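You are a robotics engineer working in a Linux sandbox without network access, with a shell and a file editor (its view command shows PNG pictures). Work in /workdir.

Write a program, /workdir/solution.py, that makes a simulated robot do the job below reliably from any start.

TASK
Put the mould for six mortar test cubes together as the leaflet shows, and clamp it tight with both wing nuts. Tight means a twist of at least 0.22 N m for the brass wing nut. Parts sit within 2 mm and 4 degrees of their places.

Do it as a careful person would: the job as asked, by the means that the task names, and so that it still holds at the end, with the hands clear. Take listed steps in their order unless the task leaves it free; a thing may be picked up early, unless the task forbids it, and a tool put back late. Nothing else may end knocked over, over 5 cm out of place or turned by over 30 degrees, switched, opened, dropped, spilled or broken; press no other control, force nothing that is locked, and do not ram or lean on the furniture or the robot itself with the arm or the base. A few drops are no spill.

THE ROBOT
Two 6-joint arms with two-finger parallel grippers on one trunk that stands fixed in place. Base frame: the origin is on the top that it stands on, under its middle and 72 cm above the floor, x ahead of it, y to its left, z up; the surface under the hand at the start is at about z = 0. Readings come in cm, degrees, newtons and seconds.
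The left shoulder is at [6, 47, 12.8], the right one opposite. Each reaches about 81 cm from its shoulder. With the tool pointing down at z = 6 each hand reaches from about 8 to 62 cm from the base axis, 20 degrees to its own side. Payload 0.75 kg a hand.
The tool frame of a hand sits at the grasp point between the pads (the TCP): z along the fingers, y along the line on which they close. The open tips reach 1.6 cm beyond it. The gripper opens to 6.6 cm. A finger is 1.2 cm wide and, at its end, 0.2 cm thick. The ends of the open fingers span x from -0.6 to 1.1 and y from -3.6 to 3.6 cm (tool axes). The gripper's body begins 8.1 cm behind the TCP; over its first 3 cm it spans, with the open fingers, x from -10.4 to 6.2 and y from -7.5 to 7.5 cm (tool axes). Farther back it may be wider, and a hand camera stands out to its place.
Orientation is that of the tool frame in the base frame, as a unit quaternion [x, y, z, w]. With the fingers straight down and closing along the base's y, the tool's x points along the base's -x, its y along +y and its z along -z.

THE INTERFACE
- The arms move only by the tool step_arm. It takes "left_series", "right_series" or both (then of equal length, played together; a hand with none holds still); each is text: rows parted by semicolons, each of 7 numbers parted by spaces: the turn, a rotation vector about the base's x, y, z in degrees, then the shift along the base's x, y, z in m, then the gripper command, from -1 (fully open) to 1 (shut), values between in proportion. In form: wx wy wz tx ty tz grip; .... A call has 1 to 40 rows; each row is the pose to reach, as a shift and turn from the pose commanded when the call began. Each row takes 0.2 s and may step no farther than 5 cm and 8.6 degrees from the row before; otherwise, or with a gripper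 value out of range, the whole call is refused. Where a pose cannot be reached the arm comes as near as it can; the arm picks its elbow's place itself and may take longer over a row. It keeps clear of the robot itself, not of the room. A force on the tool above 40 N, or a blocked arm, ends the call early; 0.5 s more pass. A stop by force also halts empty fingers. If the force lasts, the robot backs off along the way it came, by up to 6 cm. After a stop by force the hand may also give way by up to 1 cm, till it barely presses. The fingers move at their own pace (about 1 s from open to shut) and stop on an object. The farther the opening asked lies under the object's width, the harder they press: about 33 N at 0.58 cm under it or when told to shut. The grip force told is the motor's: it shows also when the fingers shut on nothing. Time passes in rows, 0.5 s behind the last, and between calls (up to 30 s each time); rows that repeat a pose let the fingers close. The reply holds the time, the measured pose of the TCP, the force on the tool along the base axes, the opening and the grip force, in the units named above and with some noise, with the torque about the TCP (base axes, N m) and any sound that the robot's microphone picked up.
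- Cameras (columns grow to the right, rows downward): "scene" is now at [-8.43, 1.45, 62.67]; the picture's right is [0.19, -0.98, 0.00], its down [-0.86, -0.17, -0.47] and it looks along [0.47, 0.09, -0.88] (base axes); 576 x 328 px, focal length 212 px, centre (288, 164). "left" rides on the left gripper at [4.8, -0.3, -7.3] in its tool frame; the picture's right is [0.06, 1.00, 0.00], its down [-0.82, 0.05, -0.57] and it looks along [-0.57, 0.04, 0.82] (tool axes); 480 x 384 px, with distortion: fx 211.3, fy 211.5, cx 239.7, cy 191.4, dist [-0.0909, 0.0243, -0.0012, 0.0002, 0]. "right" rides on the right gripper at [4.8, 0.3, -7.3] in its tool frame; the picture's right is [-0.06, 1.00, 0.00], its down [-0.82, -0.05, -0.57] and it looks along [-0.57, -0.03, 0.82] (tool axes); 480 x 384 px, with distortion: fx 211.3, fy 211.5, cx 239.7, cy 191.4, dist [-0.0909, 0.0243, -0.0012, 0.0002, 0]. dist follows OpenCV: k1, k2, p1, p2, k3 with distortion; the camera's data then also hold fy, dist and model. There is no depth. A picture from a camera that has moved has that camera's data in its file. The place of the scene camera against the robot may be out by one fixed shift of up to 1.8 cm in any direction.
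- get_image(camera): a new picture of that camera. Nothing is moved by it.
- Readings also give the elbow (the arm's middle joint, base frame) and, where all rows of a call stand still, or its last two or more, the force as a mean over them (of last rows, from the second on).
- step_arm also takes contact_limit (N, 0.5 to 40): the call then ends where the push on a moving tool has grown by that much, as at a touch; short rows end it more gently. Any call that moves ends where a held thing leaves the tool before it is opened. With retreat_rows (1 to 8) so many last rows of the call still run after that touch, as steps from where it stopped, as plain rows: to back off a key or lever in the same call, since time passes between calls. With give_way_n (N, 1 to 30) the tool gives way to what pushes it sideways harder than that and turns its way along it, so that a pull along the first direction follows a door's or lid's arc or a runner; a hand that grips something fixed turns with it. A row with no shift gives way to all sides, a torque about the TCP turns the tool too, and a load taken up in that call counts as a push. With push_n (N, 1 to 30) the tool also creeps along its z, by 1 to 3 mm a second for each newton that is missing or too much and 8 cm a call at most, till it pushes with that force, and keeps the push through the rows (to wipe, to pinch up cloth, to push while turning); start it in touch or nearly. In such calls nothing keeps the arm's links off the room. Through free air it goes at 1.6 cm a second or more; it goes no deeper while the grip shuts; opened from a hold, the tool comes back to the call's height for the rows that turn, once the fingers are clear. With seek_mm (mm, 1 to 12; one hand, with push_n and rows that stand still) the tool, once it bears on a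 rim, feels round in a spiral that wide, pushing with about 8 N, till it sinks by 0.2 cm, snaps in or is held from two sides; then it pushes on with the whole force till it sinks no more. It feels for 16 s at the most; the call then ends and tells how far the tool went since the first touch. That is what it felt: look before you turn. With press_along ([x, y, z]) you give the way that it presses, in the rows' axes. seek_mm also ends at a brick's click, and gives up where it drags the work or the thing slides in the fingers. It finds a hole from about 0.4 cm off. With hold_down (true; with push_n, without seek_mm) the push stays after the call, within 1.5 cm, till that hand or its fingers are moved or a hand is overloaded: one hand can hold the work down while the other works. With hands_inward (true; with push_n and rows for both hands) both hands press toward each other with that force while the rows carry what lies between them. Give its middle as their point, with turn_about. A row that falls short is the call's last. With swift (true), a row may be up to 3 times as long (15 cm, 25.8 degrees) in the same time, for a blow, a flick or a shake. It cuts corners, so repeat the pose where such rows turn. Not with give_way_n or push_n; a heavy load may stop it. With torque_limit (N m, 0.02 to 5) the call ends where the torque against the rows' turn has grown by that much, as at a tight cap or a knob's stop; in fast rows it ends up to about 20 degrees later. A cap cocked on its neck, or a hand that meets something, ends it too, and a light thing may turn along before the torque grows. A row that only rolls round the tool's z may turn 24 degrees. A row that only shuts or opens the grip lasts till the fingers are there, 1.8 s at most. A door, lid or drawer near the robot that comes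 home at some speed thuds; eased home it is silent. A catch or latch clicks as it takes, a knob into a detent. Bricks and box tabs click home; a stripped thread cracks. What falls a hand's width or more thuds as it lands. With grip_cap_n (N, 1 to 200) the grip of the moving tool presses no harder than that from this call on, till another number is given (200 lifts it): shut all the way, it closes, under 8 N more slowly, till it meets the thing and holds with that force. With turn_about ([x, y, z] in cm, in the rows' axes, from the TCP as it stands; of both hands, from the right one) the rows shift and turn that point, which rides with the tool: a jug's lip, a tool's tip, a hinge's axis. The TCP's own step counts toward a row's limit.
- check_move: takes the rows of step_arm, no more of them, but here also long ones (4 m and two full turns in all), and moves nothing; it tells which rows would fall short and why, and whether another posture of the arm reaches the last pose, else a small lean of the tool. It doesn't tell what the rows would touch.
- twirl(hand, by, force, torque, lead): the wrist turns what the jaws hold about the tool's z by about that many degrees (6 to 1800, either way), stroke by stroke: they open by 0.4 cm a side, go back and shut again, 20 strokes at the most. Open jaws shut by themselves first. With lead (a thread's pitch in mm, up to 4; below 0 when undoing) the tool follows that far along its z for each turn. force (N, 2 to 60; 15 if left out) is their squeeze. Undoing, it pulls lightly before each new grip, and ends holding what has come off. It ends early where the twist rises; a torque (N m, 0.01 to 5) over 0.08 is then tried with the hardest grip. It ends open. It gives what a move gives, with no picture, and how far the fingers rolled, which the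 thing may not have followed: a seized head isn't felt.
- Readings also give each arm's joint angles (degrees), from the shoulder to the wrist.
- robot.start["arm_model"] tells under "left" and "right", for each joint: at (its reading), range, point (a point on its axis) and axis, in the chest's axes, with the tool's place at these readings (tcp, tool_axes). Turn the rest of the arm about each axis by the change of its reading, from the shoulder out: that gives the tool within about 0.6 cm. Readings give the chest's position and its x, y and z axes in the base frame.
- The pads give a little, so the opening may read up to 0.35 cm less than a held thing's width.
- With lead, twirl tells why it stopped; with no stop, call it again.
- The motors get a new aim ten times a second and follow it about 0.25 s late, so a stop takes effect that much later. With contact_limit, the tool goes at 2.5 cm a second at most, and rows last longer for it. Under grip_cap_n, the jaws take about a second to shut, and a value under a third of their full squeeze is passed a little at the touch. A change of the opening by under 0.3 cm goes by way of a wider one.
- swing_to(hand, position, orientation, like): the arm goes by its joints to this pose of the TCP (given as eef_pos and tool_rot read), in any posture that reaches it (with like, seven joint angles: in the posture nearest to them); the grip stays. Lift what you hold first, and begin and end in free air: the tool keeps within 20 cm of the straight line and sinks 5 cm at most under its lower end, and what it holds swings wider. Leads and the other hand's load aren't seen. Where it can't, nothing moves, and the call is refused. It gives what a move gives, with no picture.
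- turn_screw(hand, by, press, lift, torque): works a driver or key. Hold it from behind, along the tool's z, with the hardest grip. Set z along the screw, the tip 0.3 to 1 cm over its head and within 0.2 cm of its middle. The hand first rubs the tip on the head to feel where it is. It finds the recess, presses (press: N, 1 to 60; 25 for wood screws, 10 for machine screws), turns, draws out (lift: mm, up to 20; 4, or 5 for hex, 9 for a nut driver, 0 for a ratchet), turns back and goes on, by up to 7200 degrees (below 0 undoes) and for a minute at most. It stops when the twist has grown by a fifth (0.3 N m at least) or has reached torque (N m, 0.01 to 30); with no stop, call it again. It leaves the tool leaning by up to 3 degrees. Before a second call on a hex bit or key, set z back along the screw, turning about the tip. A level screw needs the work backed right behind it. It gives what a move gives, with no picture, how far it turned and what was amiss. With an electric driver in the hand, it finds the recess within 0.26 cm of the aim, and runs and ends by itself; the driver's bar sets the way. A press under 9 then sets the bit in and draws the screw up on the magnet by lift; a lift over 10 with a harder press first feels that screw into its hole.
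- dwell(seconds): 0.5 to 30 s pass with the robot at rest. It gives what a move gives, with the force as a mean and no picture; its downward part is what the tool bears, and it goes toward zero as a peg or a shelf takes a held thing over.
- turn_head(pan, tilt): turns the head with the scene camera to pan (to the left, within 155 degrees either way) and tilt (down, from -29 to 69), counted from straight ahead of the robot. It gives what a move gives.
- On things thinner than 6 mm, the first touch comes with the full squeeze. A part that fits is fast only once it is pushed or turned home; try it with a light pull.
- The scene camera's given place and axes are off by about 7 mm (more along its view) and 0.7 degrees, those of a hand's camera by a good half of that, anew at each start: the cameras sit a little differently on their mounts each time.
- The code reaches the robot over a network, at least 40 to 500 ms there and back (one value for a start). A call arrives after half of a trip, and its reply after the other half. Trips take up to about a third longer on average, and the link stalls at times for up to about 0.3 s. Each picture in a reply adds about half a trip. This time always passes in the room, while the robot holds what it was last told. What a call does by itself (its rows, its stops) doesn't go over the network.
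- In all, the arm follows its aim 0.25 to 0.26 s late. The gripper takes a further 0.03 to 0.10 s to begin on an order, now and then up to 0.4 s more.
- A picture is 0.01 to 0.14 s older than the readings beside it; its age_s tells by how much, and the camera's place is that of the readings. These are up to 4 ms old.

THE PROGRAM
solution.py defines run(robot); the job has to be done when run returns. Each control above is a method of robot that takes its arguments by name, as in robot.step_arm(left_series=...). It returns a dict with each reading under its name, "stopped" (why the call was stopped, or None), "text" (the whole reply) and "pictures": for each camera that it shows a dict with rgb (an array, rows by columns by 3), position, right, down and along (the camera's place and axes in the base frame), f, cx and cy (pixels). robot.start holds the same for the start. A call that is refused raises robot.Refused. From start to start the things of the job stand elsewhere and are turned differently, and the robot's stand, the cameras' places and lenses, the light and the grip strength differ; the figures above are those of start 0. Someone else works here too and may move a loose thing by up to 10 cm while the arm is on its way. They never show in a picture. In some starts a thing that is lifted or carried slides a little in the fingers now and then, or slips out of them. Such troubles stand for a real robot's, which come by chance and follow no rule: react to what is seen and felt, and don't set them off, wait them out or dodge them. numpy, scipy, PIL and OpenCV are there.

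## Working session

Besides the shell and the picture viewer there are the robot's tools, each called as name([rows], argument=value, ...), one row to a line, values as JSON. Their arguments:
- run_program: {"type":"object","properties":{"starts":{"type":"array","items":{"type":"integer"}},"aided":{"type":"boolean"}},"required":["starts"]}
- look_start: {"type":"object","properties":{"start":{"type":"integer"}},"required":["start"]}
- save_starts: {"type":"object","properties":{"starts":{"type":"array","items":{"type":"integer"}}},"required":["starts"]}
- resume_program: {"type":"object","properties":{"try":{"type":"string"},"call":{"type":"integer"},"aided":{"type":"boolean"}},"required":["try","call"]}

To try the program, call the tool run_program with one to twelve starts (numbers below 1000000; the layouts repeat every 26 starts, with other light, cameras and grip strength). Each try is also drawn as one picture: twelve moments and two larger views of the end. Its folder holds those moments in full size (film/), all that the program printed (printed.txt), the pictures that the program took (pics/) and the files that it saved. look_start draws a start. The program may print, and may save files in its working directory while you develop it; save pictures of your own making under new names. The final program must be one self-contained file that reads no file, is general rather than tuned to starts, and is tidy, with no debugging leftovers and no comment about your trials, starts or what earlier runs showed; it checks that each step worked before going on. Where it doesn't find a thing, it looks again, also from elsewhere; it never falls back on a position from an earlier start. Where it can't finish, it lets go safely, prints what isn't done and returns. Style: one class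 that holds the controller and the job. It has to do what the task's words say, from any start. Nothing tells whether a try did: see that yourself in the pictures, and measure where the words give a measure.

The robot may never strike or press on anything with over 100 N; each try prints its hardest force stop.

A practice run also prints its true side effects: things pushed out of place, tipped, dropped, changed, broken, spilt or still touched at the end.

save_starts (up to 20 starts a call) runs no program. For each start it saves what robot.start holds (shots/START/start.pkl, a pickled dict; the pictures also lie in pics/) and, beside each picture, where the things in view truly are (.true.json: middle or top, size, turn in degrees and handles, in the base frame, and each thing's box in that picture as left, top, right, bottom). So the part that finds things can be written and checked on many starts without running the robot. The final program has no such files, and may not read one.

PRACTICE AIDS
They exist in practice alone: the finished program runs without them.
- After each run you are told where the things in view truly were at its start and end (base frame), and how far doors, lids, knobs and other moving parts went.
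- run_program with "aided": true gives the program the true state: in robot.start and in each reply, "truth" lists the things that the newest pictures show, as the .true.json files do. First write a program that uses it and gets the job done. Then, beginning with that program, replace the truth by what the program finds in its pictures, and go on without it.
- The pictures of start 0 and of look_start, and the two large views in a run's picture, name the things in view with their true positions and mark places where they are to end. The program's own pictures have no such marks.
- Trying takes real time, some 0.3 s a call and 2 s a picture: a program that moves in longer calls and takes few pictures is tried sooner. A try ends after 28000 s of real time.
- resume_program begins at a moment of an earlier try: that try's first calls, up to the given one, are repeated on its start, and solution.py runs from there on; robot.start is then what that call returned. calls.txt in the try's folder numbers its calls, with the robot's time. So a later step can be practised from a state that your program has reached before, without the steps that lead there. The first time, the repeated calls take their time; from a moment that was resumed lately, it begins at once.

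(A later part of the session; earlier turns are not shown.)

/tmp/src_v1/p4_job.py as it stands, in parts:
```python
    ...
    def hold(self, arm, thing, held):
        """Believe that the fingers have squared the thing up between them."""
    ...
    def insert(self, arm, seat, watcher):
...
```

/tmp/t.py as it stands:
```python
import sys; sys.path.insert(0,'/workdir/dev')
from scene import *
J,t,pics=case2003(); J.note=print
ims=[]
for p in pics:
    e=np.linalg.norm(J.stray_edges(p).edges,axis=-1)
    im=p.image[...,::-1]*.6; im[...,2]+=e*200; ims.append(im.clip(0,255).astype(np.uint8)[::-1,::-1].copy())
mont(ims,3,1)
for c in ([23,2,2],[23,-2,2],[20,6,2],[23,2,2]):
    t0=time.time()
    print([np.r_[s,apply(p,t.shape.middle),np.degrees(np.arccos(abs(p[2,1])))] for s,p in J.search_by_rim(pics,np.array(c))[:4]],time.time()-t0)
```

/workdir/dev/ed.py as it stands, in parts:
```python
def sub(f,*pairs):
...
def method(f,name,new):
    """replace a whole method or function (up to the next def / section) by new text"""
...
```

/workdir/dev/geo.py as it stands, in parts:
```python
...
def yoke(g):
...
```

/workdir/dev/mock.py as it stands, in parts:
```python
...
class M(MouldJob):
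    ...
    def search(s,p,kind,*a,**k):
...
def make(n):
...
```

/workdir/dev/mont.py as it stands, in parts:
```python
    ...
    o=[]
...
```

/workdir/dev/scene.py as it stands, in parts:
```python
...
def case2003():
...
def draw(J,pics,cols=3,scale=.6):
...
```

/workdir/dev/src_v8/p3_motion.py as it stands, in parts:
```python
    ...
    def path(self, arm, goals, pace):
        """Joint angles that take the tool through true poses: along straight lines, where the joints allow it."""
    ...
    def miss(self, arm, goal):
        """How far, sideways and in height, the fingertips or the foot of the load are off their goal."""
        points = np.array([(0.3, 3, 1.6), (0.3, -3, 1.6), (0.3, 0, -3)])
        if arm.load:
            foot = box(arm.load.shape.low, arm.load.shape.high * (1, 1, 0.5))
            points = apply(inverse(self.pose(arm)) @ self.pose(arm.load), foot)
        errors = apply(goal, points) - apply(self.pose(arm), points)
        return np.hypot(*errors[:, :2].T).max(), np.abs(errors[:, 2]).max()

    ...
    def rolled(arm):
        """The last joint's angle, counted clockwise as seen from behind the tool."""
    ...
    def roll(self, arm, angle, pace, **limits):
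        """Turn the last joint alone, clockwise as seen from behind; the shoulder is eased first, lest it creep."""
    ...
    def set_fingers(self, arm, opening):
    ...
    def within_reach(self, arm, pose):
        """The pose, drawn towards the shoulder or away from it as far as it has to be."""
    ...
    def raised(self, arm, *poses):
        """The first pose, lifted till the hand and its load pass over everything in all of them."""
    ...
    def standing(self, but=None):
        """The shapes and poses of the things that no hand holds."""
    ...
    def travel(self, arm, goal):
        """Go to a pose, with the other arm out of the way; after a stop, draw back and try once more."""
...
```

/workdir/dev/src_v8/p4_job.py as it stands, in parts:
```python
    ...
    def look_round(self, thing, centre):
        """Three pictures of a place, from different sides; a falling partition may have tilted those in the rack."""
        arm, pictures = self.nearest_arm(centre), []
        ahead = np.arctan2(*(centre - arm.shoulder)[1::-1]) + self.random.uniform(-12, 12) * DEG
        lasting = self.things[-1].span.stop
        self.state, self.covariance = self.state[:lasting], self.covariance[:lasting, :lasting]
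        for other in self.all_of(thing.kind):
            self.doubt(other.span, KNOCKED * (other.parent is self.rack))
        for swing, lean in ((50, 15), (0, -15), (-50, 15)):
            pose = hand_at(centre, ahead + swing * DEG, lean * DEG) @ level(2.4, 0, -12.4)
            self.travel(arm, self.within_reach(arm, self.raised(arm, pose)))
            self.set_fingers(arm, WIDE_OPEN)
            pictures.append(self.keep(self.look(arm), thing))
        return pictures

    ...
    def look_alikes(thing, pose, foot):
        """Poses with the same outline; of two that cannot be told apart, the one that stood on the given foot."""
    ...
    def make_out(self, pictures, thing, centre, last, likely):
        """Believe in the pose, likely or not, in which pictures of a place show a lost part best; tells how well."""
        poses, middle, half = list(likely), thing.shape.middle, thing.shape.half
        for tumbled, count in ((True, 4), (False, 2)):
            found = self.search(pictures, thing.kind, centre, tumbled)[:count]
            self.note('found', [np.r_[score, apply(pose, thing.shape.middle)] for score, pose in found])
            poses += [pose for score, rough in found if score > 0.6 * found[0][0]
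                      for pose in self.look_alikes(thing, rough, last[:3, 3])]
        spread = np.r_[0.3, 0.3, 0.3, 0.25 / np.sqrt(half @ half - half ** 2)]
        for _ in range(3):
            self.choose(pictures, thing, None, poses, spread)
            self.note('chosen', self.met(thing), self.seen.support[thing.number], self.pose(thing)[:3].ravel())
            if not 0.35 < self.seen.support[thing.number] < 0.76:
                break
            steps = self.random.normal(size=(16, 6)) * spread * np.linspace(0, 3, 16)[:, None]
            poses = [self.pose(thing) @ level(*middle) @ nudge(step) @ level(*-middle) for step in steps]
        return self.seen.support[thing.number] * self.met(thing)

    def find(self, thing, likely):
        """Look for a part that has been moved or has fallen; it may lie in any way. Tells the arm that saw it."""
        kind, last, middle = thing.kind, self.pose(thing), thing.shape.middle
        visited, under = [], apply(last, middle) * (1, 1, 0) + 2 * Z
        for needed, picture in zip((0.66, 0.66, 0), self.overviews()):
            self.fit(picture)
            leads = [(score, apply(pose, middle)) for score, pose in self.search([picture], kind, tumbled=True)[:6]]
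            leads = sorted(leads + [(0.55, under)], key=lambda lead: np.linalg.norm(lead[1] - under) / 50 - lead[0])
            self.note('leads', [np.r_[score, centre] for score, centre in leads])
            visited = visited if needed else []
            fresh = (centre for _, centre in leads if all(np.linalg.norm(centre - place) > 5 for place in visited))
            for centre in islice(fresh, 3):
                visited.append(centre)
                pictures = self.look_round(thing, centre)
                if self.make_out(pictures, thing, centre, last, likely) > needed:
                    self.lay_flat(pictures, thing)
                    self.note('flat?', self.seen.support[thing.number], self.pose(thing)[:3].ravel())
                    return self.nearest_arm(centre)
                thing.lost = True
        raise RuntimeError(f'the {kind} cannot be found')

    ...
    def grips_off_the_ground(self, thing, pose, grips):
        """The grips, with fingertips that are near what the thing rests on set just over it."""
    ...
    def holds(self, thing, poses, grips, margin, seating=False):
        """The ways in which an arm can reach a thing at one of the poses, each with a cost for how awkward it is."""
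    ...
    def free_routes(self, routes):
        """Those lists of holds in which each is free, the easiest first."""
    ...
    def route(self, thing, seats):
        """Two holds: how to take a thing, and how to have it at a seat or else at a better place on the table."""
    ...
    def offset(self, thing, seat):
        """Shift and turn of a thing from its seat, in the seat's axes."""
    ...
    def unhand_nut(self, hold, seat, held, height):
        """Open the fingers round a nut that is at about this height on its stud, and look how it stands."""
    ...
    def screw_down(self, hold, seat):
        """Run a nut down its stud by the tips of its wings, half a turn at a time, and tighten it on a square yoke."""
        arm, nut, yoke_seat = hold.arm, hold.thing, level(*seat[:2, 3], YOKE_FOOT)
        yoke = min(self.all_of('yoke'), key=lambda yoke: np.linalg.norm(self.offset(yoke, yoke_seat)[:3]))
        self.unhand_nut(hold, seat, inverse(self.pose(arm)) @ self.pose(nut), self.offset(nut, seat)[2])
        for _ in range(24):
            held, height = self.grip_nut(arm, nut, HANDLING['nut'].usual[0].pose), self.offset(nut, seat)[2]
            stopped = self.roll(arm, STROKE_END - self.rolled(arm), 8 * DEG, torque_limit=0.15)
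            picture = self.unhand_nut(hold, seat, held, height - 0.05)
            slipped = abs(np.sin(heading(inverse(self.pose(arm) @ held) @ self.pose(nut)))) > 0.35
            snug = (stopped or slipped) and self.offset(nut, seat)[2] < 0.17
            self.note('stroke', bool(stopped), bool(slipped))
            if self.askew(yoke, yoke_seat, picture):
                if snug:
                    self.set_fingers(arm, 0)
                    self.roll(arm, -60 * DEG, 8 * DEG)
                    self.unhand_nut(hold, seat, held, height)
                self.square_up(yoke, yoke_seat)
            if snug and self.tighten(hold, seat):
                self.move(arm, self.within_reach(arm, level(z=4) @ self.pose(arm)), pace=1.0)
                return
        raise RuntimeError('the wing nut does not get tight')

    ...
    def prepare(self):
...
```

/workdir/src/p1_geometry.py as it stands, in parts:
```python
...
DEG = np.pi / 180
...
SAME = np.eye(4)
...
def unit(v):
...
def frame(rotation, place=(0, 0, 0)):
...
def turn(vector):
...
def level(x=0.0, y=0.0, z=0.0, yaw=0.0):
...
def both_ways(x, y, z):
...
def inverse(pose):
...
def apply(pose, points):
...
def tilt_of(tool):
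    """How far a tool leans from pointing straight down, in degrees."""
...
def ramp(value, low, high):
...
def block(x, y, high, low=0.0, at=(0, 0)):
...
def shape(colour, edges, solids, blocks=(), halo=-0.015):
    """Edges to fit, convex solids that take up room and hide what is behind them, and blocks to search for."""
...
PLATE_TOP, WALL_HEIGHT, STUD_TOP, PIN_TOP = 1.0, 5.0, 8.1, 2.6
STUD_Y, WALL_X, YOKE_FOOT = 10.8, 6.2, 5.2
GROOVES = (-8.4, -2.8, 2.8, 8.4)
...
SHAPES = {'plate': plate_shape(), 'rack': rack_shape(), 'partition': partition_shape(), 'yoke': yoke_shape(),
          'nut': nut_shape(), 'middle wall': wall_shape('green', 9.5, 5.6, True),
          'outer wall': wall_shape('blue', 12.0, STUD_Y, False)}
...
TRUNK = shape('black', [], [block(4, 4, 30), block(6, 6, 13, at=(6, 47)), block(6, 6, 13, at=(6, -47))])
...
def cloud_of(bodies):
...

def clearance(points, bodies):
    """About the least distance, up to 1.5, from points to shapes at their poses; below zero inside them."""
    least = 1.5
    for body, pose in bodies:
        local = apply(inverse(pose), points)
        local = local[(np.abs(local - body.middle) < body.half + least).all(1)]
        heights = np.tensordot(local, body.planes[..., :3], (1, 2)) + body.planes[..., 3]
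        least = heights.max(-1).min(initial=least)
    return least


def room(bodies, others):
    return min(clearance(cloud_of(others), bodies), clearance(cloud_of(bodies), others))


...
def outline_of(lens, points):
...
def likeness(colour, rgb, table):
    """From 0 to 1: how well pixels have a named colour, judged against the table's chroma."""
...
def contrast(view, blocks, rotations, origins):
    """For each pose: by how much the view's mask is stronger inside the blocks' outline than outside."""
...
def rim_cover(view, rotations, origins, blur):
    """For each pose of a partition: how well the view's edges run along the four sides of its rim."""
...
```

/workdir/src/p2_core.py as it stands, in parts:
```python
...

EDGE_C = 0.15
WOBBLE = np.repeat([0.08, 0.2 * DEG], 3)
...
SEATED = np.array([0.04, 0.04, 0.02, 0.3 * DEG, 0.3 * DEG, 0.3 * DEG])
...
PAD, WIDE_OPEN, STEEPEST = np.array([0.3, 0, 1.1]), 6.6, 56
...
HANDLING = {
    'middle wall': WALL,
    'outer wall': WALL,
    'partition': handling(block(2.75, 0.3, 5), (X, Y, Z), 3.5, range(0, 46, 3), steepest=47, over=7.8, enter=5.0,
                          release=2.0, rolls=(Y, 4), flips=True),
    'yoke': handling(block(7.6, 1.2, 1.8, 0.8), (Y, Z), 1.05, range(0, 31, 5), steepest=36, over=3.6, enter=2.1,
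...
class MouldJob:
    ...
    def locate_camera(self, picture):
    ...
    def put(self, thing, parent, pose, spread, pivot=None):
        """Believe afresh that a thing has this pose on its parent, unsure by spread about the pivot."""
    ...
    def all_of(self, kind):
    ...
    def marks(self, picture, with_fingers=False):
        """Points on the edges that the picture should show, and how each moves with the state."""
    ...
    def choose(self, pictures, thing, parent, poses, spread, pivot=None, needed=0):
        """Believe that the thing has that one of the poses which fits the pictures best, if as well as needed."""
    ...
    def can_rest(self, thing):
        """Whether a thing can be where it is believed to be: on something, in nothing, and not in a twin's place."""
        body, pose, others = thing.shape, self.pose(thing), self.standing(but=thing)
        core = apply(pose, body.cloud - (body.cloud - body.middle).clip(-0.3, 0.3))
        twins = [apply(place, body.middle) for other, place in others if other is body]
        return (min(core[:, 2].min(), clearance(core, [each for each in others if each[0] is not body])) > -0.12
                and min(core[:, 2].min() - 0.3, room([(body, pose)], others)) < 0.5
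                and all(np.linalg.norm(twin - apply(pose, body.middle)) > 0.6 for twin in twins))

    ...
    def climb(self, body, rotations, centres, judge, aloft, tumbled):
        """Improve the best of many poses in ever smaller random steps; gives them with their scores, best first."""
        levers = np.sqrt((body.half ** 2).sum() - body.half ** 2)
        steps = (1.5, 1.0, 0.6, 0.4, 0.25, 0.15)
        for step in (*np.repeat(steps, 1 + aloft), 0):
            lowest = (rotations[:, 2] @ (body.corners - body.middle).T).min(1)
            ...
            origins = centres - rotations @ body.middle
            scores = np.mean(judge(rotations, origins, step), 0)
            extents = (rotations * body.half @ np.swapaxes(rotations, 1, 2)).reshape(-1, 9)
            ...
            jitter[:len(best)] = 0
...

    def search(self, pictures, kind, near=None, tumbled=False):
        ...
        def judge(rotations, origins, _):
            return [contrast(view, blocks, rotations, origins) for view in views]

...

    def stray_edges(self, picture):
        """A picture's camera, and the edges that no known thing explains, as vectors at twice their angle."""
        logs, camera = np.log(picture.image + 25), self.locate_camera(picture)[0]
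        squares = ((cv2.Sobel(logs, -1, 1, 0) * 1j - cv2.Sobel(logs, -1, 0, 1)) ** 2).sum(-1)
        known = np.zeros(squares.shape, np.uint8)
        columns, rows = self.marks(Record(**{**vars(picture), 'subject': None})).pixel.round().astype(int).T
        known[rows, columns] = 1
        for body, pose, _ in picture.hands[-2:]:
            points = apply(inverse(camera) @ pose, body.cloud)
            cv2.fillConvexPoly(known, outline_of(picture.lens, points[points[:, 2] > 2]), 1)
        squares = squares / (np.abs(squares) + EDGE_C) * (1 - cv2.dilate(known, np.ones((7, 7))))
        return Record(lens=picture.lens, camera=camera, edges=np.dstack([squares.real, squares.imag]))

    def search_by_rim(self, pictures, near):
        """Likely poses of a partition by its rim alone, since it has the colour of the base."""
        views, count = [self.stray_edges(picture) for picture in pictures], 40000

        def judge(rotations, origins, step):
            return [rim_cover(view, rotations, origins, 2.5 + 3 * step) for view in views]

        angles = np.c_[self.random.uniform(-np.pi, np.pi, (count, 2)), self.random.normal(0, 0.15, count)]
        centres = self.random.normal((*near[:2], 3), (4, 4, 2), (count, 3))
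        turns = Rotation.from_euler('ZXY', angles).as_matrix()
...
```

View /workdir/pics/b.png

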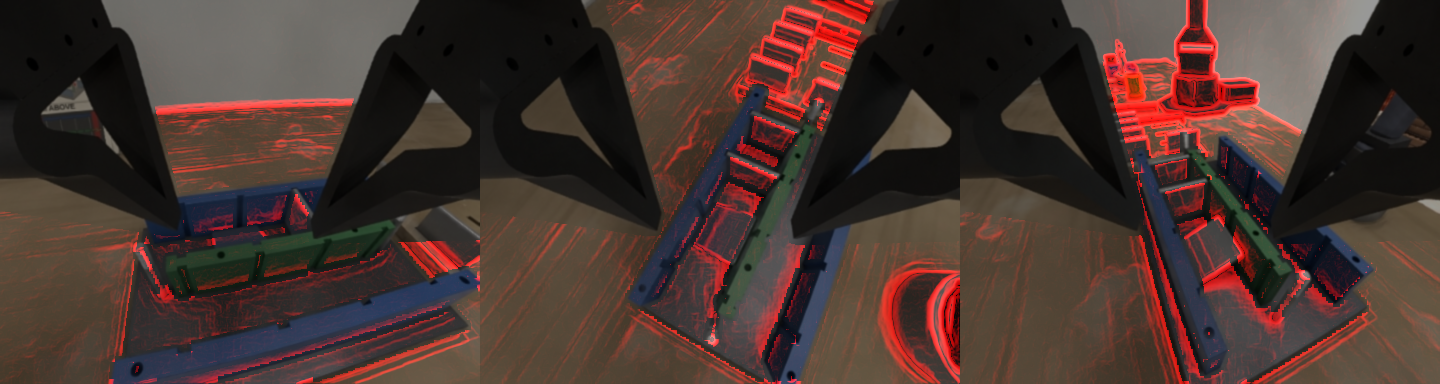

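```bash
cd /workdir && PYTHONPATH=dev python3 - <<'E'
from ed import *
method('p2','stray_edges','''    def stray_edges(self, picture):
        """A picture's camera, and the sharp edges that no known thing explains, as vectors at twice their angle."""
        logs, camera = np.log(picture.image + 25), self.locate_camera(picture)[0]
        squares = ((cv2.Sobel(logs, -1, 1, 0) * 1j - cv2.Sobel(logs, -1, 0, 1)) ** 2).sum(-1)
        slope, known = np.sqrt(np.abs(squares)), np.zeros(squares.shape, np.uint8)
        columns, rows = self.marks(Record(**{**vars(picture), 'subject': None})).pixel.round().astype(int).T
        known[rows, columns] = 1
        for body, pose, _ in picture.hands[-2:]:
            points = apply(inverse(camera) @ pose, body.cloud)
            cv2.fillConvexPoly(known, outline_of(picture.lens, points[points[:, 2] > 2]), 1)
        sharp = ramp(slope - cv2.GaussianBlur(slope, (0, 0), 2.5), *EDGE_C) * (1 - cv2.dilate(known, np.ones((5, 5))))
        edges = unit(np.dstack([squares.real, squares.imag])) * sharp[..., None]
        return Record(lens=picture.lens, camera=camera, edges=edges)
''')
sub('p2','EDGE_C = 0.15','EDGE_C = [0.05, 0.25]','''        def judge(rotations, origins, step):
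            return [rim_cover(view, rotations, origins, 2.5 + 3 * step) for view in views]
''','''        def judge(rotations, origins, step):
            points = core @ np.swapaxes(rotations, 1, 2) + origins[:, None]
            inside = (clearances(points.reshape(-1, 3), self.standing(), 0) < -0.05).reshape(len(points), -1).mean(1)
            return [rim_cover(view, rotations, origins, 2.5 + 3 * step) - inside / (1 + 2 * step) for view in views]
''','''for picture in pictures], 40000
''','''for picture in pictures], 30000
        core = np.array(list(product(np.linspace(-2.4, 2.4, 5), [0], np.linspace(0.3, 4.7, 5))))
''','''clearance(core, [each for each in others if each[0] is not body])) > -0.12''','''*clearances(core, [each for each in others if each[0] is not body])) > -0.12''')
method('p1','clearance','''def clearances(points, bodies, most=1.5):
    """About the distance, up to most, from each point to shapes at their poses; below zero inside them."""
    least = np.full(len(points), float(most))
    for body, pose in bodies:
        local = apply(inverse(pose), points)
        near = (np.abs(local - body.middle) < body.half + most).all(1)
        heights = np.tensordot(local[near], body.planes[..., :3], (1, 2)) + body.planes[..., 3]
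        least[near] = np.minimum(least[near], heights.max(-1).min(-1))
    return least
''')
sub('p1','min(clearance(cloud_of(others), bodies), clearance(cloud_of(bodies), others))','min(clearances(cloud_of(others), bodies).min(), clearances(cloud_of(bodies), others).min())')
E
grep -n "clearance(" src/*.py dev/*.py | grep -v final_; python3 /tmp/t.py
```

```text
247 True [0.87 0.00 0.88 0.87 0.88 0.00 0.85 0.00 0.00]
250 True [0.61 0.00 0.76 0.86 0.86 0.76 0.70 0.00 0.00]
252 True [0.64 0.00 0.74 0.83 0.83 0.85 0.65 0.00 0.00]
[array([ 0.62, 25.47, -3.45, 13.60, 21.24]), array([ 0.62, 25.03, -2.19, 13.92, 19.81]), array([ 0.62, 25.43, -1.28, 14.74, 16.45]), array([ 0.61, 24.02, -1.06, 14.40, 17.35])] 1.8520245552062988
[array([  0.62,  23.77, -18.30,   7.92,  30.55]), array([  0.62,  23.83, -17.05,   8.71,  32.68]), array([  0.62,  23.76, -12.45,  10.07,  34.16]), array([  0.61,  23.72, -15.95,   9.41,  33.99])] 1.3256993293762207
[array([ 0.58, 16.83, 11.65,  3.35, 69.96]), array([ 0.57, 18.01, 11.65,  3.53, 73.51]), array([ 0.57, 20.77, 11.61,  3.54, 71.84]), array([ 0.56, 22.67, 11.59,  3.53, 71.97])] 1.709622859954834
[array([ 0.60, 23.49,  1.97,  2.79, 20.84]), array([ 0.58, 17.90, 11.53,  3.54, 71.33]), array([ 0.57, 20.67, 11.49,  3.88, 71.86]), array([ 0.55, 21.29, 12.40,  3.63, 90.00])] 1.9697670936584473
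```

View /workdir/pics/b.png

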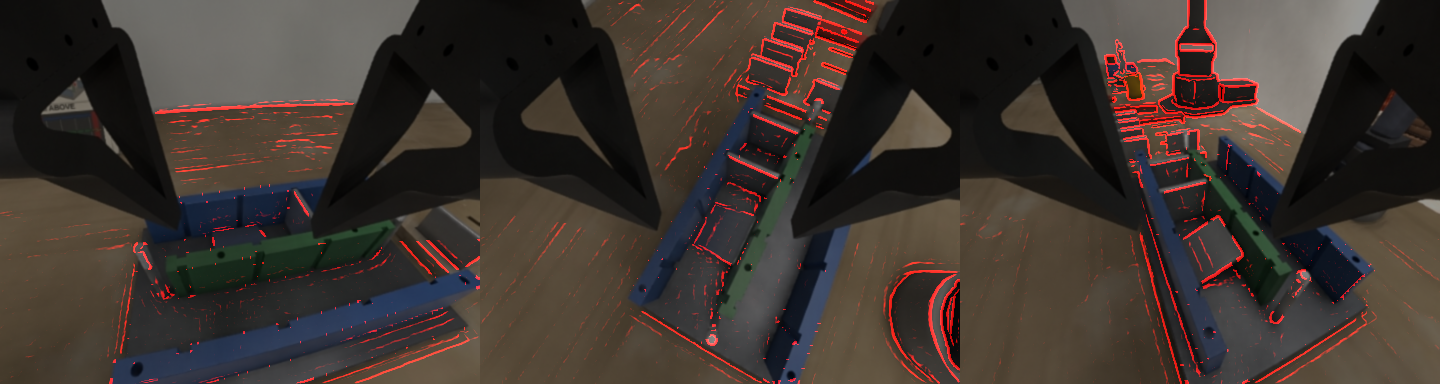

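```bash
cd /workdir && PYTHONPATH=dev python3 - <<'E'
from ed import *
method('p2','stray_edges','''    def stray_edges(self, picture):
        """A picture's camera, and the sharp edges in the mould that nothing explains, as vectors at twice their angle."""
        logs, camera = np.log(picture.image + 25), self.locate_camera(picture)[0]
        squares = ((cv2.Sobel(logs, -1, 1, 0) * 1j - cv2.Sobel(logs, -1, 0, 1)) ** 2).sum(-1)
        slope, unknown = np.sqrt(np.abs(squares)), np.zeros(squares.shape, np.uint8)
        mould = apply(self.pose(self.plate), np.r_[block(8, 13.3, PLATE_TOP, PLATE_TOP), block(WALL_X, 12, 6, 1)])
        for points in [mould] + [apply(pose, body.cloud) for body, pose, _ in picture.hands[-2:]]:
            seen = apply(inverse(camera), points).clip((-99, -99, 1))
            cv2.fillConvexPoly(unknown, outline_of(picture.lens, seen), int(points is mould))
        columns, rows = self.marks(Record(**{**vars(picture), 'subject': None})).pixel.round().astype(int).T
        unknown[rows, columns] = 0
        sharp = ramp(slope - cv2.GaussianBlur(slope, (0, 0), 2.5), *EDGE_C) * cv2.erode(unknown, np.ones((5, 5)))
        edges = unit(np.dstack([squares.real, squares.imag])) * sharp[..., None]
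        return Record(lens=picture.lens, camera=camera, edges=edges)
''')
E
cat >> /tmp/t.py <<'E'
    half=t.shape.half; spread = np.r_[0.3, 0.3, 0.3, 0.25 / np.sqrt(half @ half - half ** 2)]
    J.choose(pics,t,None,[q for s,p in J.search_by_rim(pics,np.array(c))[:4] for q in J.look_alikes(t,p,np.zeros(3))],spread); print(apply(J.pose(t),t.shape.middle),J.pose(t)[2,:3],J.seen.shown[t.number]); t.lost=True
E
python3 /tmp/t.py
```

```text
247 True [0.87 0.00 0.88 0.87 0.88 0.00 0.85 0.00 0.00]
250 True [0.61 0.00 0.76 0.86 0.86 0.76 0.70 0.00 0.00]
252 True [0.64 0.00 0.74 0.83 0.83 0.85 0.65 0.00 0.00]
[array([ 0.60, 23.53,  1.99,  2.73, 22.12]), array([ 0.57, 23.51,  2.10,  2.66, 30.41]), array([ 0.53, 25.11, -2.74,  8.33, 63.21]), array([ 0.52, 23.79,  2.38,  3.47, 39.34])] 1.9830121994018555
choose partition [2 4 2 4 2 2 2 2 2 2 2 2 1 1 2 1] 0.8359067979719667 0.0
[23.72  2.01  2.55] [0.44 0.90 0.03] 112
[array([  0.57,  21.18, -15.77,   2.13,  35.02]), array([  0.57,  19.92, -15.76,   2.57,  40.06]), array([  0.56,  22.11, -15.11,   2.72,  37.34]), array([  0.54,  20.59, -14.84,   2.88,  36.50])] 1.801727056503296
choose partition [ 1  1  1  1  2  2  2  2  3  2  2  3  1 -4  1  1] 0.7859963089232315 0.0
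[ 19.67 -15.84   3.07] [-0.46  0.75  0.47] 73
[array([ 0.62, 23.65,  2.08,  2.88, 26.19]), array([ 0.55, 23.36,  1.83,  2.17, 13.25]), array([ 0.53, 23.87,  2.41,  3.58, 42.34]), array([ 0.52, 23.97,  2.93,  4.57, 51.56])] 1.8287885189056396
choose partition [ 0  4  2  4  1  1  1  1  1  4  0  4  1  0  2 -1] 0.8358408602795157 0.0
[23.69  2.06  2.70] [-0.45 -0.89  0.02] 110
[array([ 0.61, 23.61,  2.12,  3.03, 26.30]), array([ 0.57, 23.41,  1.85,  2.39, 12.85]), array([ 0.53, 23.95,  2.86,  4.48, 51.46]), array([ 0.52, 23.84,  2.33,  3.46, 43.14])] 2.009221315383911
choose partition [ 1  4  1  4  3  1  4  2 -1 -2  0 -1  1  1  1  2] 0.8352723548511077 0.0
[23.68  2.06  2.69] [-0.44 -0.90  0.02] 107
```

View /workdir/pics/b.png

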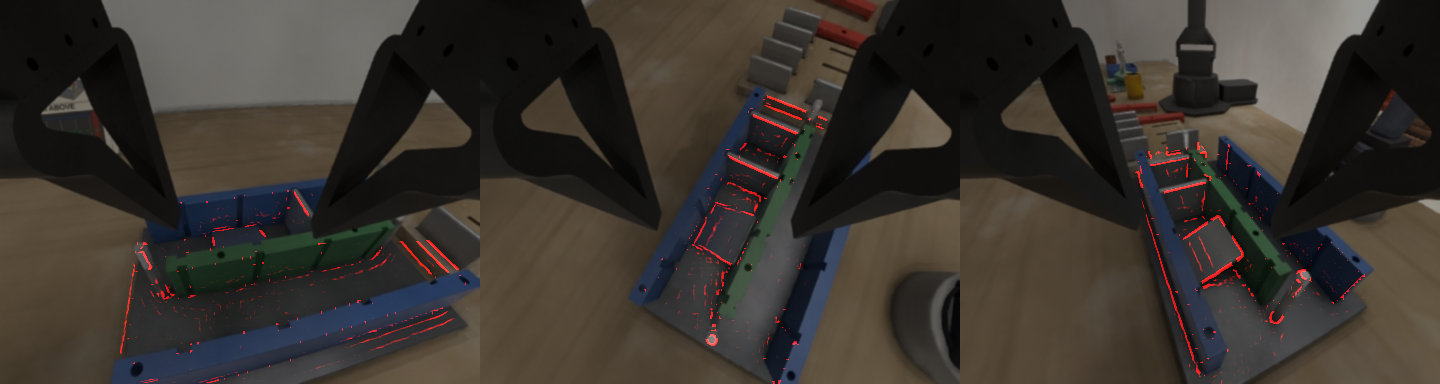

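```bash
cd /workdir && PYTHONPATH=dev python3 - <<'E'
from ed import *
method('p2','search_by_rim','''    def search_mould(self, pictures):
        """Likely poses of a partition that has fallen into the mould; it has the base's colour, so only its rim shows."""
        views, plate, count = [self.stray_edges(picture) for picture in pictures], self.pose(self.plate), 60000
        core = np.array(list(product(np.linspace(-2.4, 2.4, 5), [0], np.linspace(0.3, 4.7, 5))))

        def judge(rotations, origins, step):
            scores = np.mean([rim_cover(view, rotations, origins, 2.5 + 3 * step) for view in views], 0)
            best = np.argsort(-scores)[:8000]
            points = core @ np.swapaxes(rotations[best], 1, 2) + origins[best, None]
            free = clearances(points.reshape(-1, 3), self.standing(), 0).reshape(len(best), -1) > -0.05
            scores[best] += (free & (np.abs(apply(inverse(plate), points)) < (7, 15, 9)).all(2)).mean(1) / (1 + 2 * step)
            return scores

        angles = np.c_[self.random.uniform(-np.pi, np.pi, (count, 2)), 0.1 * self.random.standard_cauchy(count)]
        centres = apply(plate, self.random.uniform((-5, -12, 1), (5, 12, 5), (count, 3)))
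        turns = Rotation.from_euler('ZXY', angles).as_matrix()
        return self.climb(SHAPES['partition'], turns, centres, judge, aloft=True, tumbled=True)
''')
sub('p2','scores = np.mean(judge(rotations, origins, step), 0)','scores = judge(rotations, origins, step)',
'return [contrast(view, blocks, rotations, origins) for view in views]','return np.mean([contrast(view, blocks, rotations, origins) for view in views], 0)')
E
cat > /tmp/t.py <<'E'
import sys; sys.path.insert(0,'/workdir/dev')
from scene import *
J,t,pics=case2003(); J.note=print
for k in range(6):
    t0=time.time(); f=J.search_mould(pics)[:4]
    print([np.r_[s,apply(p,t.shape.middle),np.degrees(np.arccos(abs(p[2,1])))] for s,p in f],time.time()-t0)
half=t.shape.half; spread = np.r_[0.3, 0.3, 0.3, 0.25 / np.sqrt(half @ half - half ** 2)]
J.choose(pics,t,None,[q for s,p in f for q in J.look_alikes(t,p,np.zeros(3))],spread); print(apply(J.pose(t),t.shape.middle),J.pose(t)[2,:3],J.seen.shown[t.number])
draw(J,pics)
J.robot.n=245
for a in J.arms.values(): a.aim=a.joints
seats=[seat for y in GROOVES[2:] for seat in both_ways(3.1, y, PLATE_TOP)]
t0=time.time(); r=J.route(t,seats); print(time.time()-t0)
if r:
    for h in r: print(h.arm.name,tilt_of(h.pose@h.grip.pose),h.grip.width,h.seating,h.margin,(h.pose@h.grip.pose)[:3,3])
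E
python3 /tmp/t.py
```

```text
247 True [0.87 0.00 0.88 0.87 0.88 0.00 0.85 0.00 0.00]
250 True [0.61 0.00 0.76 0.86 0.86 0.76 0.70 0.00 0.00]
252 True [0.64 0.00 0.74 0.83 0.83 0.85 0.65 0.00 0.00]
[array([  1.54,  22.18, -14.00,   3.04,  42.93]), array([  1.52,  21.09, -14.09,   3.48,  45.90]), array([  1.52,  21.98, -13.05,   3.88,  44.90]), array([  1.51,  19.59, -13.67,   4.04,  38.99])] 1.3588168621063232
[array([  1.54,  22.26, -13.92,   3.08,  44.48]), array([  1.53,  22.28, -12.97,   3.45,  32.36]), array([  1.52,  20.96, -13.80,   3.68,  42.19]), array([  1.51,  21.64, -12.77,   4.20,  45.62])] 1.2180287837982178
[array([  1.54,  22.30, -13.99,   2.94,  45.31]), array([  1.53,  22.60, -12.76,   3.61,  32.98]), array([  1.52,  20.81, -13.98,   3.55,  43.42]), array([  1.51,  19.65, -13.77,   4.22,  37.35])] 1.3690590858459473
[array([  1.54,  22.34, -14.02,   2.91,  43.20]), array([  1.53,  21.02, -14.17,   2.79,  43.50]), array([  1.53,  22.22, -12.75,   3.68,  32.64]), array([  1.52,  21.46, -13.29,   3.61,  47.06])] 1.2219886779785156
[array([  1.54,  22.27, -13.95,   3.00,  43.56]), array([  1.53,  20.93, -13.42,   3.49,  44.22]), array([  1.52,  22.61, -12.97,   3.49,  32.29]), array([  1.51,  19.28, -13.85,   4.18,  41.76])] 1.3899028301239014
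[array([  1.54,  22.25, -14.05,   2.99,  45.60]), array([  1.53,  22.31, -12.76,   3.62,  33.84]), array([  1.52,  21.28, -13.36,   3.55,  43.72]), array([  1.50,  20.17, -13.53,   3.92,  45.08])] 1.2969305515289307
choose partition [ 2  2  2  2  1  1  2  1  2  2  2  2  2  2 -4  1] 0.7459110995201772 0.0
[ 22.19 -14.61   2.89] [-0.56 -0.69  0.45] 60
2.918083667755127
right 26.835973904474244 5.0 False 0.2 [ 20.57 -13.76   4.76]
left 4.999986455212702 0.6 True 0.2 [24.79  1.47  5.88]
```

View /workdir/pics/b.png

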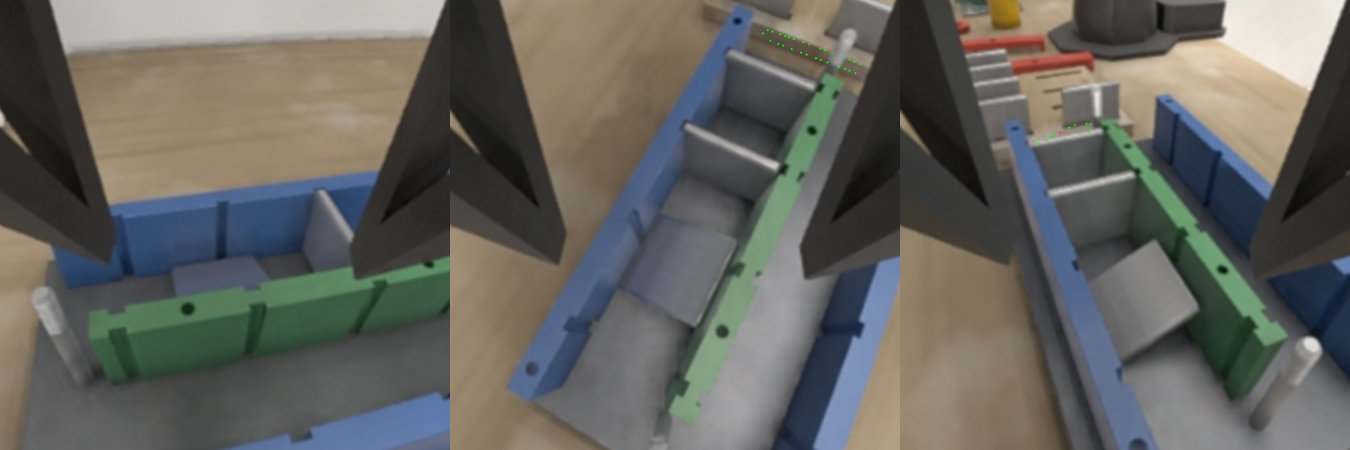

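```bash
cd /workdir && PYTHONPATH=dev python3 - <<'E'
from ed import *
method('p2','search_mould','''    def search_mould(self, pictures):
        """Likely poses of a partition that has fallen into the mould; it has the base's colour, so only its rim shows."""
        views, plate, found = [self.stray_edges(picture) for picture in pictures], self.pose(self.plate), []
        core = np.array(list(product(np.linspace(-2.4, 2.4, 5), [0], np.linspace(0.3, 4.7, 5))))

        def judge(rotations, origins, step):
            points = (core @ np.swapaxes(rotations, 1, 2) + origins[:, None]).reshape(-1, 3)
            free = (np.abs(apply(inverse(plate), points)) < (7, 15, 9)).all(1)
            free &= clearances(points, self.standing(), 0) > -0.05
            return (np.mean([rim_cover(view, rotations, origins, 2.5 + 3 * step) for view in views], 0)
                    + (free.reshape(len(origins), -1).mean(1) - 1) / (1 + 2 * step))

        for x, y in product((-WALL_X / 2, WALL_X / 2), GROOVES):
            angles = np.c_[self.random.uniform(-np.pi, np.pi, (6000, 2)), 0.1 * self.random.standard_cauchy(6000)]
            centres = apply(plate, self.random.uniform((x - 2, y - 3, 1), (x + 2, y + 3, 5), (6000, 3)))
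            turns = Rotation.from_euler('ZXY', angles).as_matrix()
            found += self.climb(SHAPES['partition'], turns, centres, judge, aloft=True, tumbled=True)[:1]
        return sorted(found, key=lambda each: -each[0])
''')
sub('p2','''        unknown[rows, columns] = 0
''','''        unknown[rows, columns] = 0
        grey = cv2.dilate(likeness('grey', picture.image, picture.table), np.ones((3, 3)))
''','''* sharp[..., None]''','''* (sharp * grey)[..., None]''')
E
python3 /tmp/t.py
```

```text
247 True [0.87 0.00 0.88 0.87 0.88 0.00 0.85 0.00 0.00]
250 True [0.61 0.00 0.76 0.86 0.86 0.76 0.70 0.00 0.00]
252 True [0.64 0.00 0.74 0.83 0.83 0.85 0.65 0.00 0.00]
[array([ 0.57, 23.59,  2.07,  2.74, 31.25]), array([ 0.56, 23.46,  1.97,  2.75, 23.81]), array([ 0.55, 23.55,  1.96,  2.69, 24.07]), array([ 0.50, 23.88, -6.30,  3.68, 40.39])] 5.977275133132935
[array([ 0.57, 23.63,  2.02,  2.54, 29.53]), array([ 0.57, 23.66,  1.99,  2.63, 29.10]), array([ 0.57, 23.59,  1.99,  2.43, 31.02]), array([ 0.56, 23.50,  1.97,  2.64, 22.69])] 5.610072374343872
[array([ 0.57, 23.53,  2.02,  2.65, 31.12]), array([ 0.56, 23.53,  2.02,  2.67, 22.78]), array([ 0.51, 23.57, -6.33,  3.81, 38.88]), array([ 0.50, 23.80, -6.75,  5.70,  6.68])] 6.141724586486816
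[array([ 0.57, 23.57,  2.09,  2.60, 29.55]), array([ 0.56, 23.56,  1.93,  2.64, 24.70]), array([ 0.50, 23.64, -6.94,  5.49,  3.84]), array([ 0.50, 23.96, -6.67,  5.83,  6.48])] 6.508171796798706
[array([ 0.57, 23.55,  2.00,  2.59, 30.37]), array([ 0.57, 23.57,  2.05,  2.58, 28.52]), array([ 0.57, 23.56,  2.01,  2.55, 34.45]), array([ 0.56, 23.67,  2.12,  2.87, 36.45])] 6.474351167678833
[array([ 0.57, 23.62,  2.04,  2.63, 30.44]), array([ 0.56, 23.49,  1.89,  2.50, 21.23]), array([ 0.55, 23.50,  2.01,  2.80, 26.06]), array([ 0.51, 23.91, -6.95,  5.56,  2.83])] 6.147842168807983
choose partition [4 2 4 1 3 4 2 4 2 4 2 4 1 1 0 1] 0.8468724914235124 0.0
[23.72  1.99  2.49] [0.43 0.90 0.03] 110
2.973317861557007
left 15.751944506072542 5.0 False 0.2 [23.30  1.96  3.95]
right 3.0000007740624963 5.5 True 0.2 [23.79  1.65  5.61]
```

View /workdir/pics/b.png

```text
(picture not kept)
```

```bash
cd /workdir && diff <(cat dev/src_v8/p*.py) <(cat src/p*.py) | grep -c . ; grep -n "search_mould\|EDGE_C\|def climb\|def stray_edges" src/*.py; cmp solution.py dev/final_b.py && echo same; cat /tmp/m.py; cat dev/mock.py | head -70
```

```text
133
src/p2_core.py:4:EDGE_C = [0.05, 0.25]
src/p2_core.py:425:    def climb(self, body, rotations, centres, judge, aloft, tumbled):
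src/p2_core.py:467:    def stray_edges(self, picture):
src/p2_core.py:479:        sharp = ramp(slope - cv2.GaussianBlur(slope, (0, 0), 2.5), *EDGE_C) * cv2.erode(unknown, np.ones((5, 5)))
src/p2_core.py:483:    def search_mould(self, pictures):
same
J.screw_down=lambda hold,seat: J.let_go(hold.arm,J.plate,seat,SEATED)
J.prepare(); J.fit_walls(); J.fit_partitions(); J.fit_yokes(); J.fit_nuts(); J.withdraw()
"""offline: ideal kinematics, no pictures; catches plain bugs and reach problems"""
import sys,json; sys.path.insert(0,'/workdir/dev')
from wrap import *
K={'mould base':'plate','outer mould wall':'outer wall','middle mould wall':'middle wall','mould yoke':'yoke','brass wing nut':'nut'}
class Bot:
    Refused=ValueError
    def __init__(s,n): s.start=pickle.load(open(f'/workdir/shots/{n}/start.pkl','rb')); s.r=dict(s.start); s.n=0; s.pics=0; s.t=0; s.tr=json.load(open(f'/workdir/shots/{n}/pics/000_scene.true.json'))['things']; s.warn=set()
    def swing_to(s,**kw): return dict(s.r)
    turn_head=swing_to
    def check_move(s,**kw):
        (k,text),=kw.items(); arm=s.J.arms[k[:-7]]; rows=np.array([r.split() for r in text.split(';')],float); assert len(rows)<=40; r=rows[-1]; T0=forward(arm,arm.aim)[0]; s.checks=getattr(s,'checks',0)+1
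        T=frame(turn(r[:3]*DEG)@T0[:3,:3],T0[:3,3]+100*r[3:6]); o=1.65*(1-r[6])
        v=[-0.9, 0.63+o-2, -0.27, 6.31, 3.11, -8.35, -10.63, 0.12, 4.16+o-2, -1.85, 15.13, 12.82, 9.52, 11.87, -0.77, 10.93, 10.22, 15.44, 8.61]
        p=apply(T,np.array([(v[0],v[1],1),(v[0],-v[1],1),(v[2],v[3],-8.5),(v[2],-v[3],-8.5),(v[4],0,-8),(v[5],0,v[6]),(v[7],v[8],-4),(v[7],-v[8],-4)]))-arm.shoulder*(1,1,0)
        def bx(cx,hx,hy,h,r):
            q=np.stack([abs(p[...,0]-cx)-hx+r,abs(p[...,1])-hy+r],-1); d=np.linalg.norm(q.clip(0),axis=-1)+q.max(-1).clip(None,0)-r
            return np.maximum(d,p[...,2]-h)
        return {'text':'' if np.minimum(bx(*v[9:14]),bx(*v[14:19])).min()>0 else 'fall short'}
    def step_arm(s,**kw):
        J=s.J; s.n+=1
        for name,arm in J.arms.items():
            if name+'_series' not in kw: continue
            if not hasattr(arm,'q'): arm.q=arm.joints.copy()
            rows=np.array([r.split() for r in kw[name+'_series'].split(';')],float); assert len(rows)<=40; T0=last=forward(arm,arm.q)[0]; s.t+=.2*len(rows)+.9
            for r in rows:
                T=frame(turn(r[:3]*DEG)@T0[:3,:3],T0[:3,3]+100*r[3:6]); g=gap(T,last); last=T
                assert np.linalg.norm(g[:3])<5 and (np.linalg.norm(g[3:])<8.6*DEG or np.linalg.norm(np.cross(g[3:],T[:3,2]))<.01),g
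                arm.q=backward(arm,T,arm.q); w=sys._getframe(2); st=[]
                while w: st.append(w.f_code.co_name); w=w.f_back
                st='/'.join(x for x in st[::-1] if x not in('play','move','<module>','job','run'))
                if J.excess(arm,T)>.8: s.warn.add(f'reach {name} {st}')
                if (arm.q<arm.limits[:,0]+.04).any() or (arm.q>arm.limits[:,1]-.04).any(): s.warn.add(f'limit {name} {np.flatnonzero((arm.q<arm.limits[:,0]+.04)|(arm.q>arm.limits[:,1]-.04))} {st}')
                if abs(arm.q[4])<.2: s.warn.add(f'singular {name} {st}')
            T=forward(arm,arm.q)[0]; op=3.3*(1-rows[-1,6])
            if rows[-1,6]==1 and getattr(J,'want',None): op=J.want-.15
            s.r.update({name+'_eef_pos':T[:3,3],name+'_tool_rot':Rotation.from_matrix(T[:3,:3]).as_quat(),name+'_joint angles':np.insert(arm.q/DEG,2,0),name+'_opening':op})
        return dict(s.r)
class M(MouldJob):
    def note(s,*a):
        if a[0]=='plan': s.plans.append(a[2][0]+'%.0f'%a[3]+('*' if a[5] else '')+('/'+a[6][0] if a[6]!=a[2] else '')+('%+.0f'%a[7] if abs(a[7]-a[3])>1 else '')+('*' if a[9] and a[6]!=a[2] else '')+('' if a[10] else '>%.0f,%.0f'%tuple(a[11][:2])))
    def checkpoint(s,l): pass
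    def snap(s,arm=None): s.robot.pics+=1; s.robot.t+=1; return Record(arm=arm) if arm else s.pic0
    def new_arm(s,*a):
        SAG[:]=0; return super().new_arm(*a)
    def fit(s,*a,**k): s.seen=Record(support=np.ones(40),shown=np.full(40,100))
    def faces_away(s,w,p): return False
    def grasp(s,hold,back): s.want=hold.grip.width; return super().grasp(hold,back)
    def lose(s,t): raise RuntimeError('lost '+t.kind+sys._getframe(1).f_code.co_name)
    def search(s,p,kind,*a,**k):
        tr=s.robot.tr
        if kind=='rack': return [(1,level(*np.mean([a['centre'][:2] for a in tr if 'partition' in a['name']],0)))]
        return [(1,level(*a['centre'][:2],0,wrap(2*(a['yaw']+(0 if kind=='nut' else 90))*DEG)/2)) for a in tr if K.get(a['name'])==kind]
def make(n):
    DEAD_BAND[:]=1e-5
    b=Bot(n); J=M(b); b.J=J; J.plans=[]; b.get_image=lambda camera:b.start; J.pic0=MouldJob.snap(J); J.pic0.image[:]=np.median(J.pic0.image[200:215,200:380].reshape(-1,3),0); J.pic0.table=chroma(J.pic0.image[0,0])
    return b,J
if __name__=='__main__':
    for n in eval(sys.argv[1]):
        b,J=make(n); t0=time.process_time()
        try: exec(sys.argv[2])
        except RuntimeError as e: b.warn.add('ERR '+str(e))
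        print(n,'c%d'%b.n,'k%d'%getattr(b,'checks',0),'t%.0f'%b.t,'cpu%.0f'%(time.process_time()-t0),' '.join(J.plans),*sorted(b.warn),sep=' | ')
```

```bash
cd /workdir && PYTHONPATH=dev python3 - <<'E'
from ed import *
sub('p2','EDGE_C = [0.05, 0.25]\n','','*EDGE_C','0.05, 0.25')
sub('p4','''        for tumbled, count in ((True, 4), (False, 2)):
            found = self.search(pictures, thing.kind, centre, tumbled)[:count]
''','''        searches = [self.search(pictures, thing.kind, centre, tumbled)[:2 + 2 * tumbled] for tumbled in (True, False)]
        if thing.kind == 'partition' and np.linalg.norm(centre - self.pose(self.plate)[:3, 3]) < 15:
            searches.append(self.search_mould(pictures)[:4])
        for found in searches:
''',
'''            self.travel(arm, self.within_reach(arm, self.raised(arm, pose)))
            self.set_fingers(arm, WIDE_OPEN)
''','''            with suppress(RuntimeError):
                self.travel(arm, self.within_reach(arm, self.raised(arm, pose)))
            self.set_fingers(arm, WIDE_OPEN)
''',
'''            leads = sorted(leads + [(0.55, under)], key=lambda lead: np.linalg.norm(lead[1] - under) / 50 - lead[0])
''','''            leads = [lead for lead in leads if clearances(lead[1][None], [(TRUNK, SAME)]) > 1] + [(0.55, under)]
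            leads += [(0.45, apply(self.pose(self.plate), np.array([0, y, 2]))) for y in (-5, 5)]
            leads.sort(key=lambda lead: np.linalg.norm(lead[1] - under) / 50 - lead[0])
''',
'''        self.unhand_nut(hold, seat, inverse(self.pose(arm)) @ self.pose(nut), self.offset(nut, seat)[2])
''','''        if arm.load:
            self.roll(arm, min(50 * DEG, 172 * DEG - self.rolled(arm)), 8 * DEG)
        self.unhand_nut(hold, seat, inverse(self.pose(arm)) @ self.pose(nut), self.offset(nut, seat)[2])
''',
'''        """Run a nut down its stud by the tips of its wings, half a turn at a time, and tighten it on a square yoke."""
''','''        """Run a nut down its stud by the tips of its wings, half a turn at a time, and tighten it on a square yoke.

        The fingers first let go only after a short turn, by which the thread has taken hold.
        """
''')
E
cat > dev/incell.py <<'E'
"""coverage: can things that fell into the mould be gripped?"""
import sys; sys.path.insert(0,'/workdir/dev')
from mock import *
def setup(n,parts,yokes=False):
    b,J=make(n); J.prepare()
    W=J.all_of('middle wall')+J.all_of('outer wall')
    for t,p in zip(W,[level(0,0,1),level(-6.2,0,1),level(6.2,0,1,np.pi)]): J.put(t,J.plate,p,SEATED); t.waits=False
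    for t,p in zip(J.all_of('partition'),parts): J.put(t,J.plate,level(*p,1),SEATED); t.waits=False
    for t,y in zip(J.all_of('yoke'),(10.8,-10.8)) if yokes else (): J.put(t,J.plate,level(0,y,5.2),SEATED); t.waits=False
    return J
def rest(shape,R,x,y):
    T=frame(R)@level(*-shape.middle); return level(x,y,1-apply(T,shape.corners)[:,2].min())@T
def grips(J,t,margin):
    how,pose=HANDLING[t.kind],J.pose(t)
    H=J.holds(t,[pose],J.grips_off_the_ground(t,pose,how.usual+how.other),margin)
    return next((h for h, in J.free_routes([h] for h in H)),None)
if __name__=='__main__':
  if sys.argv[1]=='p':
    J=setup(1,[(3.1,-8.4),(3.1,-2.8)]); t=J.all_of('partition')[2]
    seats=[seat for y in GROOVES[2:] for seat in both_ways(3.1, y, PLATE_TOP)]
    for name,R,x in [('wedge31',turn(31*DEG*Y)@turn(np.pi/2*X),3.1),('wedge-31',turn(-31*DEG*Y)@turn(np.pi/2*X),3.1),('flat14',turn(14*DEG*Y)@turn(np.pi/2*Z)@turn(np.pi/2*X),3.1),('flat0',turn(np.pi/2*Z)@turn(np.pi/2*X),3.1),('lean70',turn(70*DEG*Y)@turn(np.pi/2*X),1.85),('diag',turn(33*DEG*Z),3.1)]:
        out=[]
        for y in (0.3,1.3,2.3,3.3,5,8):
            J.put(t,None,J.pose(J.plate)@rest(t.shape,R,x,y),SEATED); r=J.route(t,seats)
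            out.append('%.1f/%.2f/%s'%(r[0].grip.width,r[0].margin,'S' if r[1].seating else 'T') if r else '-')
        print(name,out,flush=True)
  else:
    J=setup(1,[(x,y) for x in (3.1,-3.1) for y in GROOVES],True); t=J.all_of('nut')[0]; P=J.all_of('partition'); rng=np.random.default_rng(1); res=[]
    while len(res)<int(sys.argv[2]):
        tilt=rng.choice([0,105,105,105]); R=turn(rng.uniform(0,7)*Z)@turn(tilt*DEG*X); c=np.array([rng.choice([3.1,-3.1]),rng.choice([-5.6,0,5.6])])
        for p in P: p.lost=False
        J.put(t,None,J.pose(J.plate)@rest(t.shape,R,*(c+rng.uniform(-1.7,1.7,2))),SEATED)
        if room([(t.shape,J.pose(t))],J.standing(but=t))<-.02: continue
        near=sorted(P,key=lambda p:np.linalg.norm(apply(J.pose(p),p.shape.middle)-apply(J.pose(t),t.shape.middle)))[:2]; o=[]
        for out in ([],near[:1],near[1:],near):
            for p in P: p.lost=any(p is q for q in out)
            o.append(int(grips(J,t,-.05) is not None))
        res.append(o); print(tilt,o,flush=True)
    print(np.mean(res,0))
E
(timeout 280 python3 dev/incell.py p > /tmp/p.txt 2>&1 &) ; timeout 200 python3 dev/incell.py n 16; cat /tmp/p.txt
```

```text
0 [0, 0, 0, 0]
105 [0, 0, 0, 0]
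0 [0, 0, 0, 0]
0 [0, 0, 0, 0]
105 [0, 0, 0, 0]
105 [0, 0, 0, 0]
105 [0, 0, 0, 0]
0 [0, 0, 1, 1]
105 [0, 0, 0, 0]
0 [0, 0, 0, 0]
105 [0, 0, 0, 0]
105 [0, 0, 0, 0]
0 [0, 0, 0, 0]
0 [0, 0, 0, 0]
0 [0, 0, 0, 0]
105 [0, 0, 0, 0]
[0.00 0.00 0.06 0.06]
wedge31 ['-', '-', '5.0/-0.05/S', '5.0/0.20/S', '5.0/0.20/S', '5.0/0.20/S']
```

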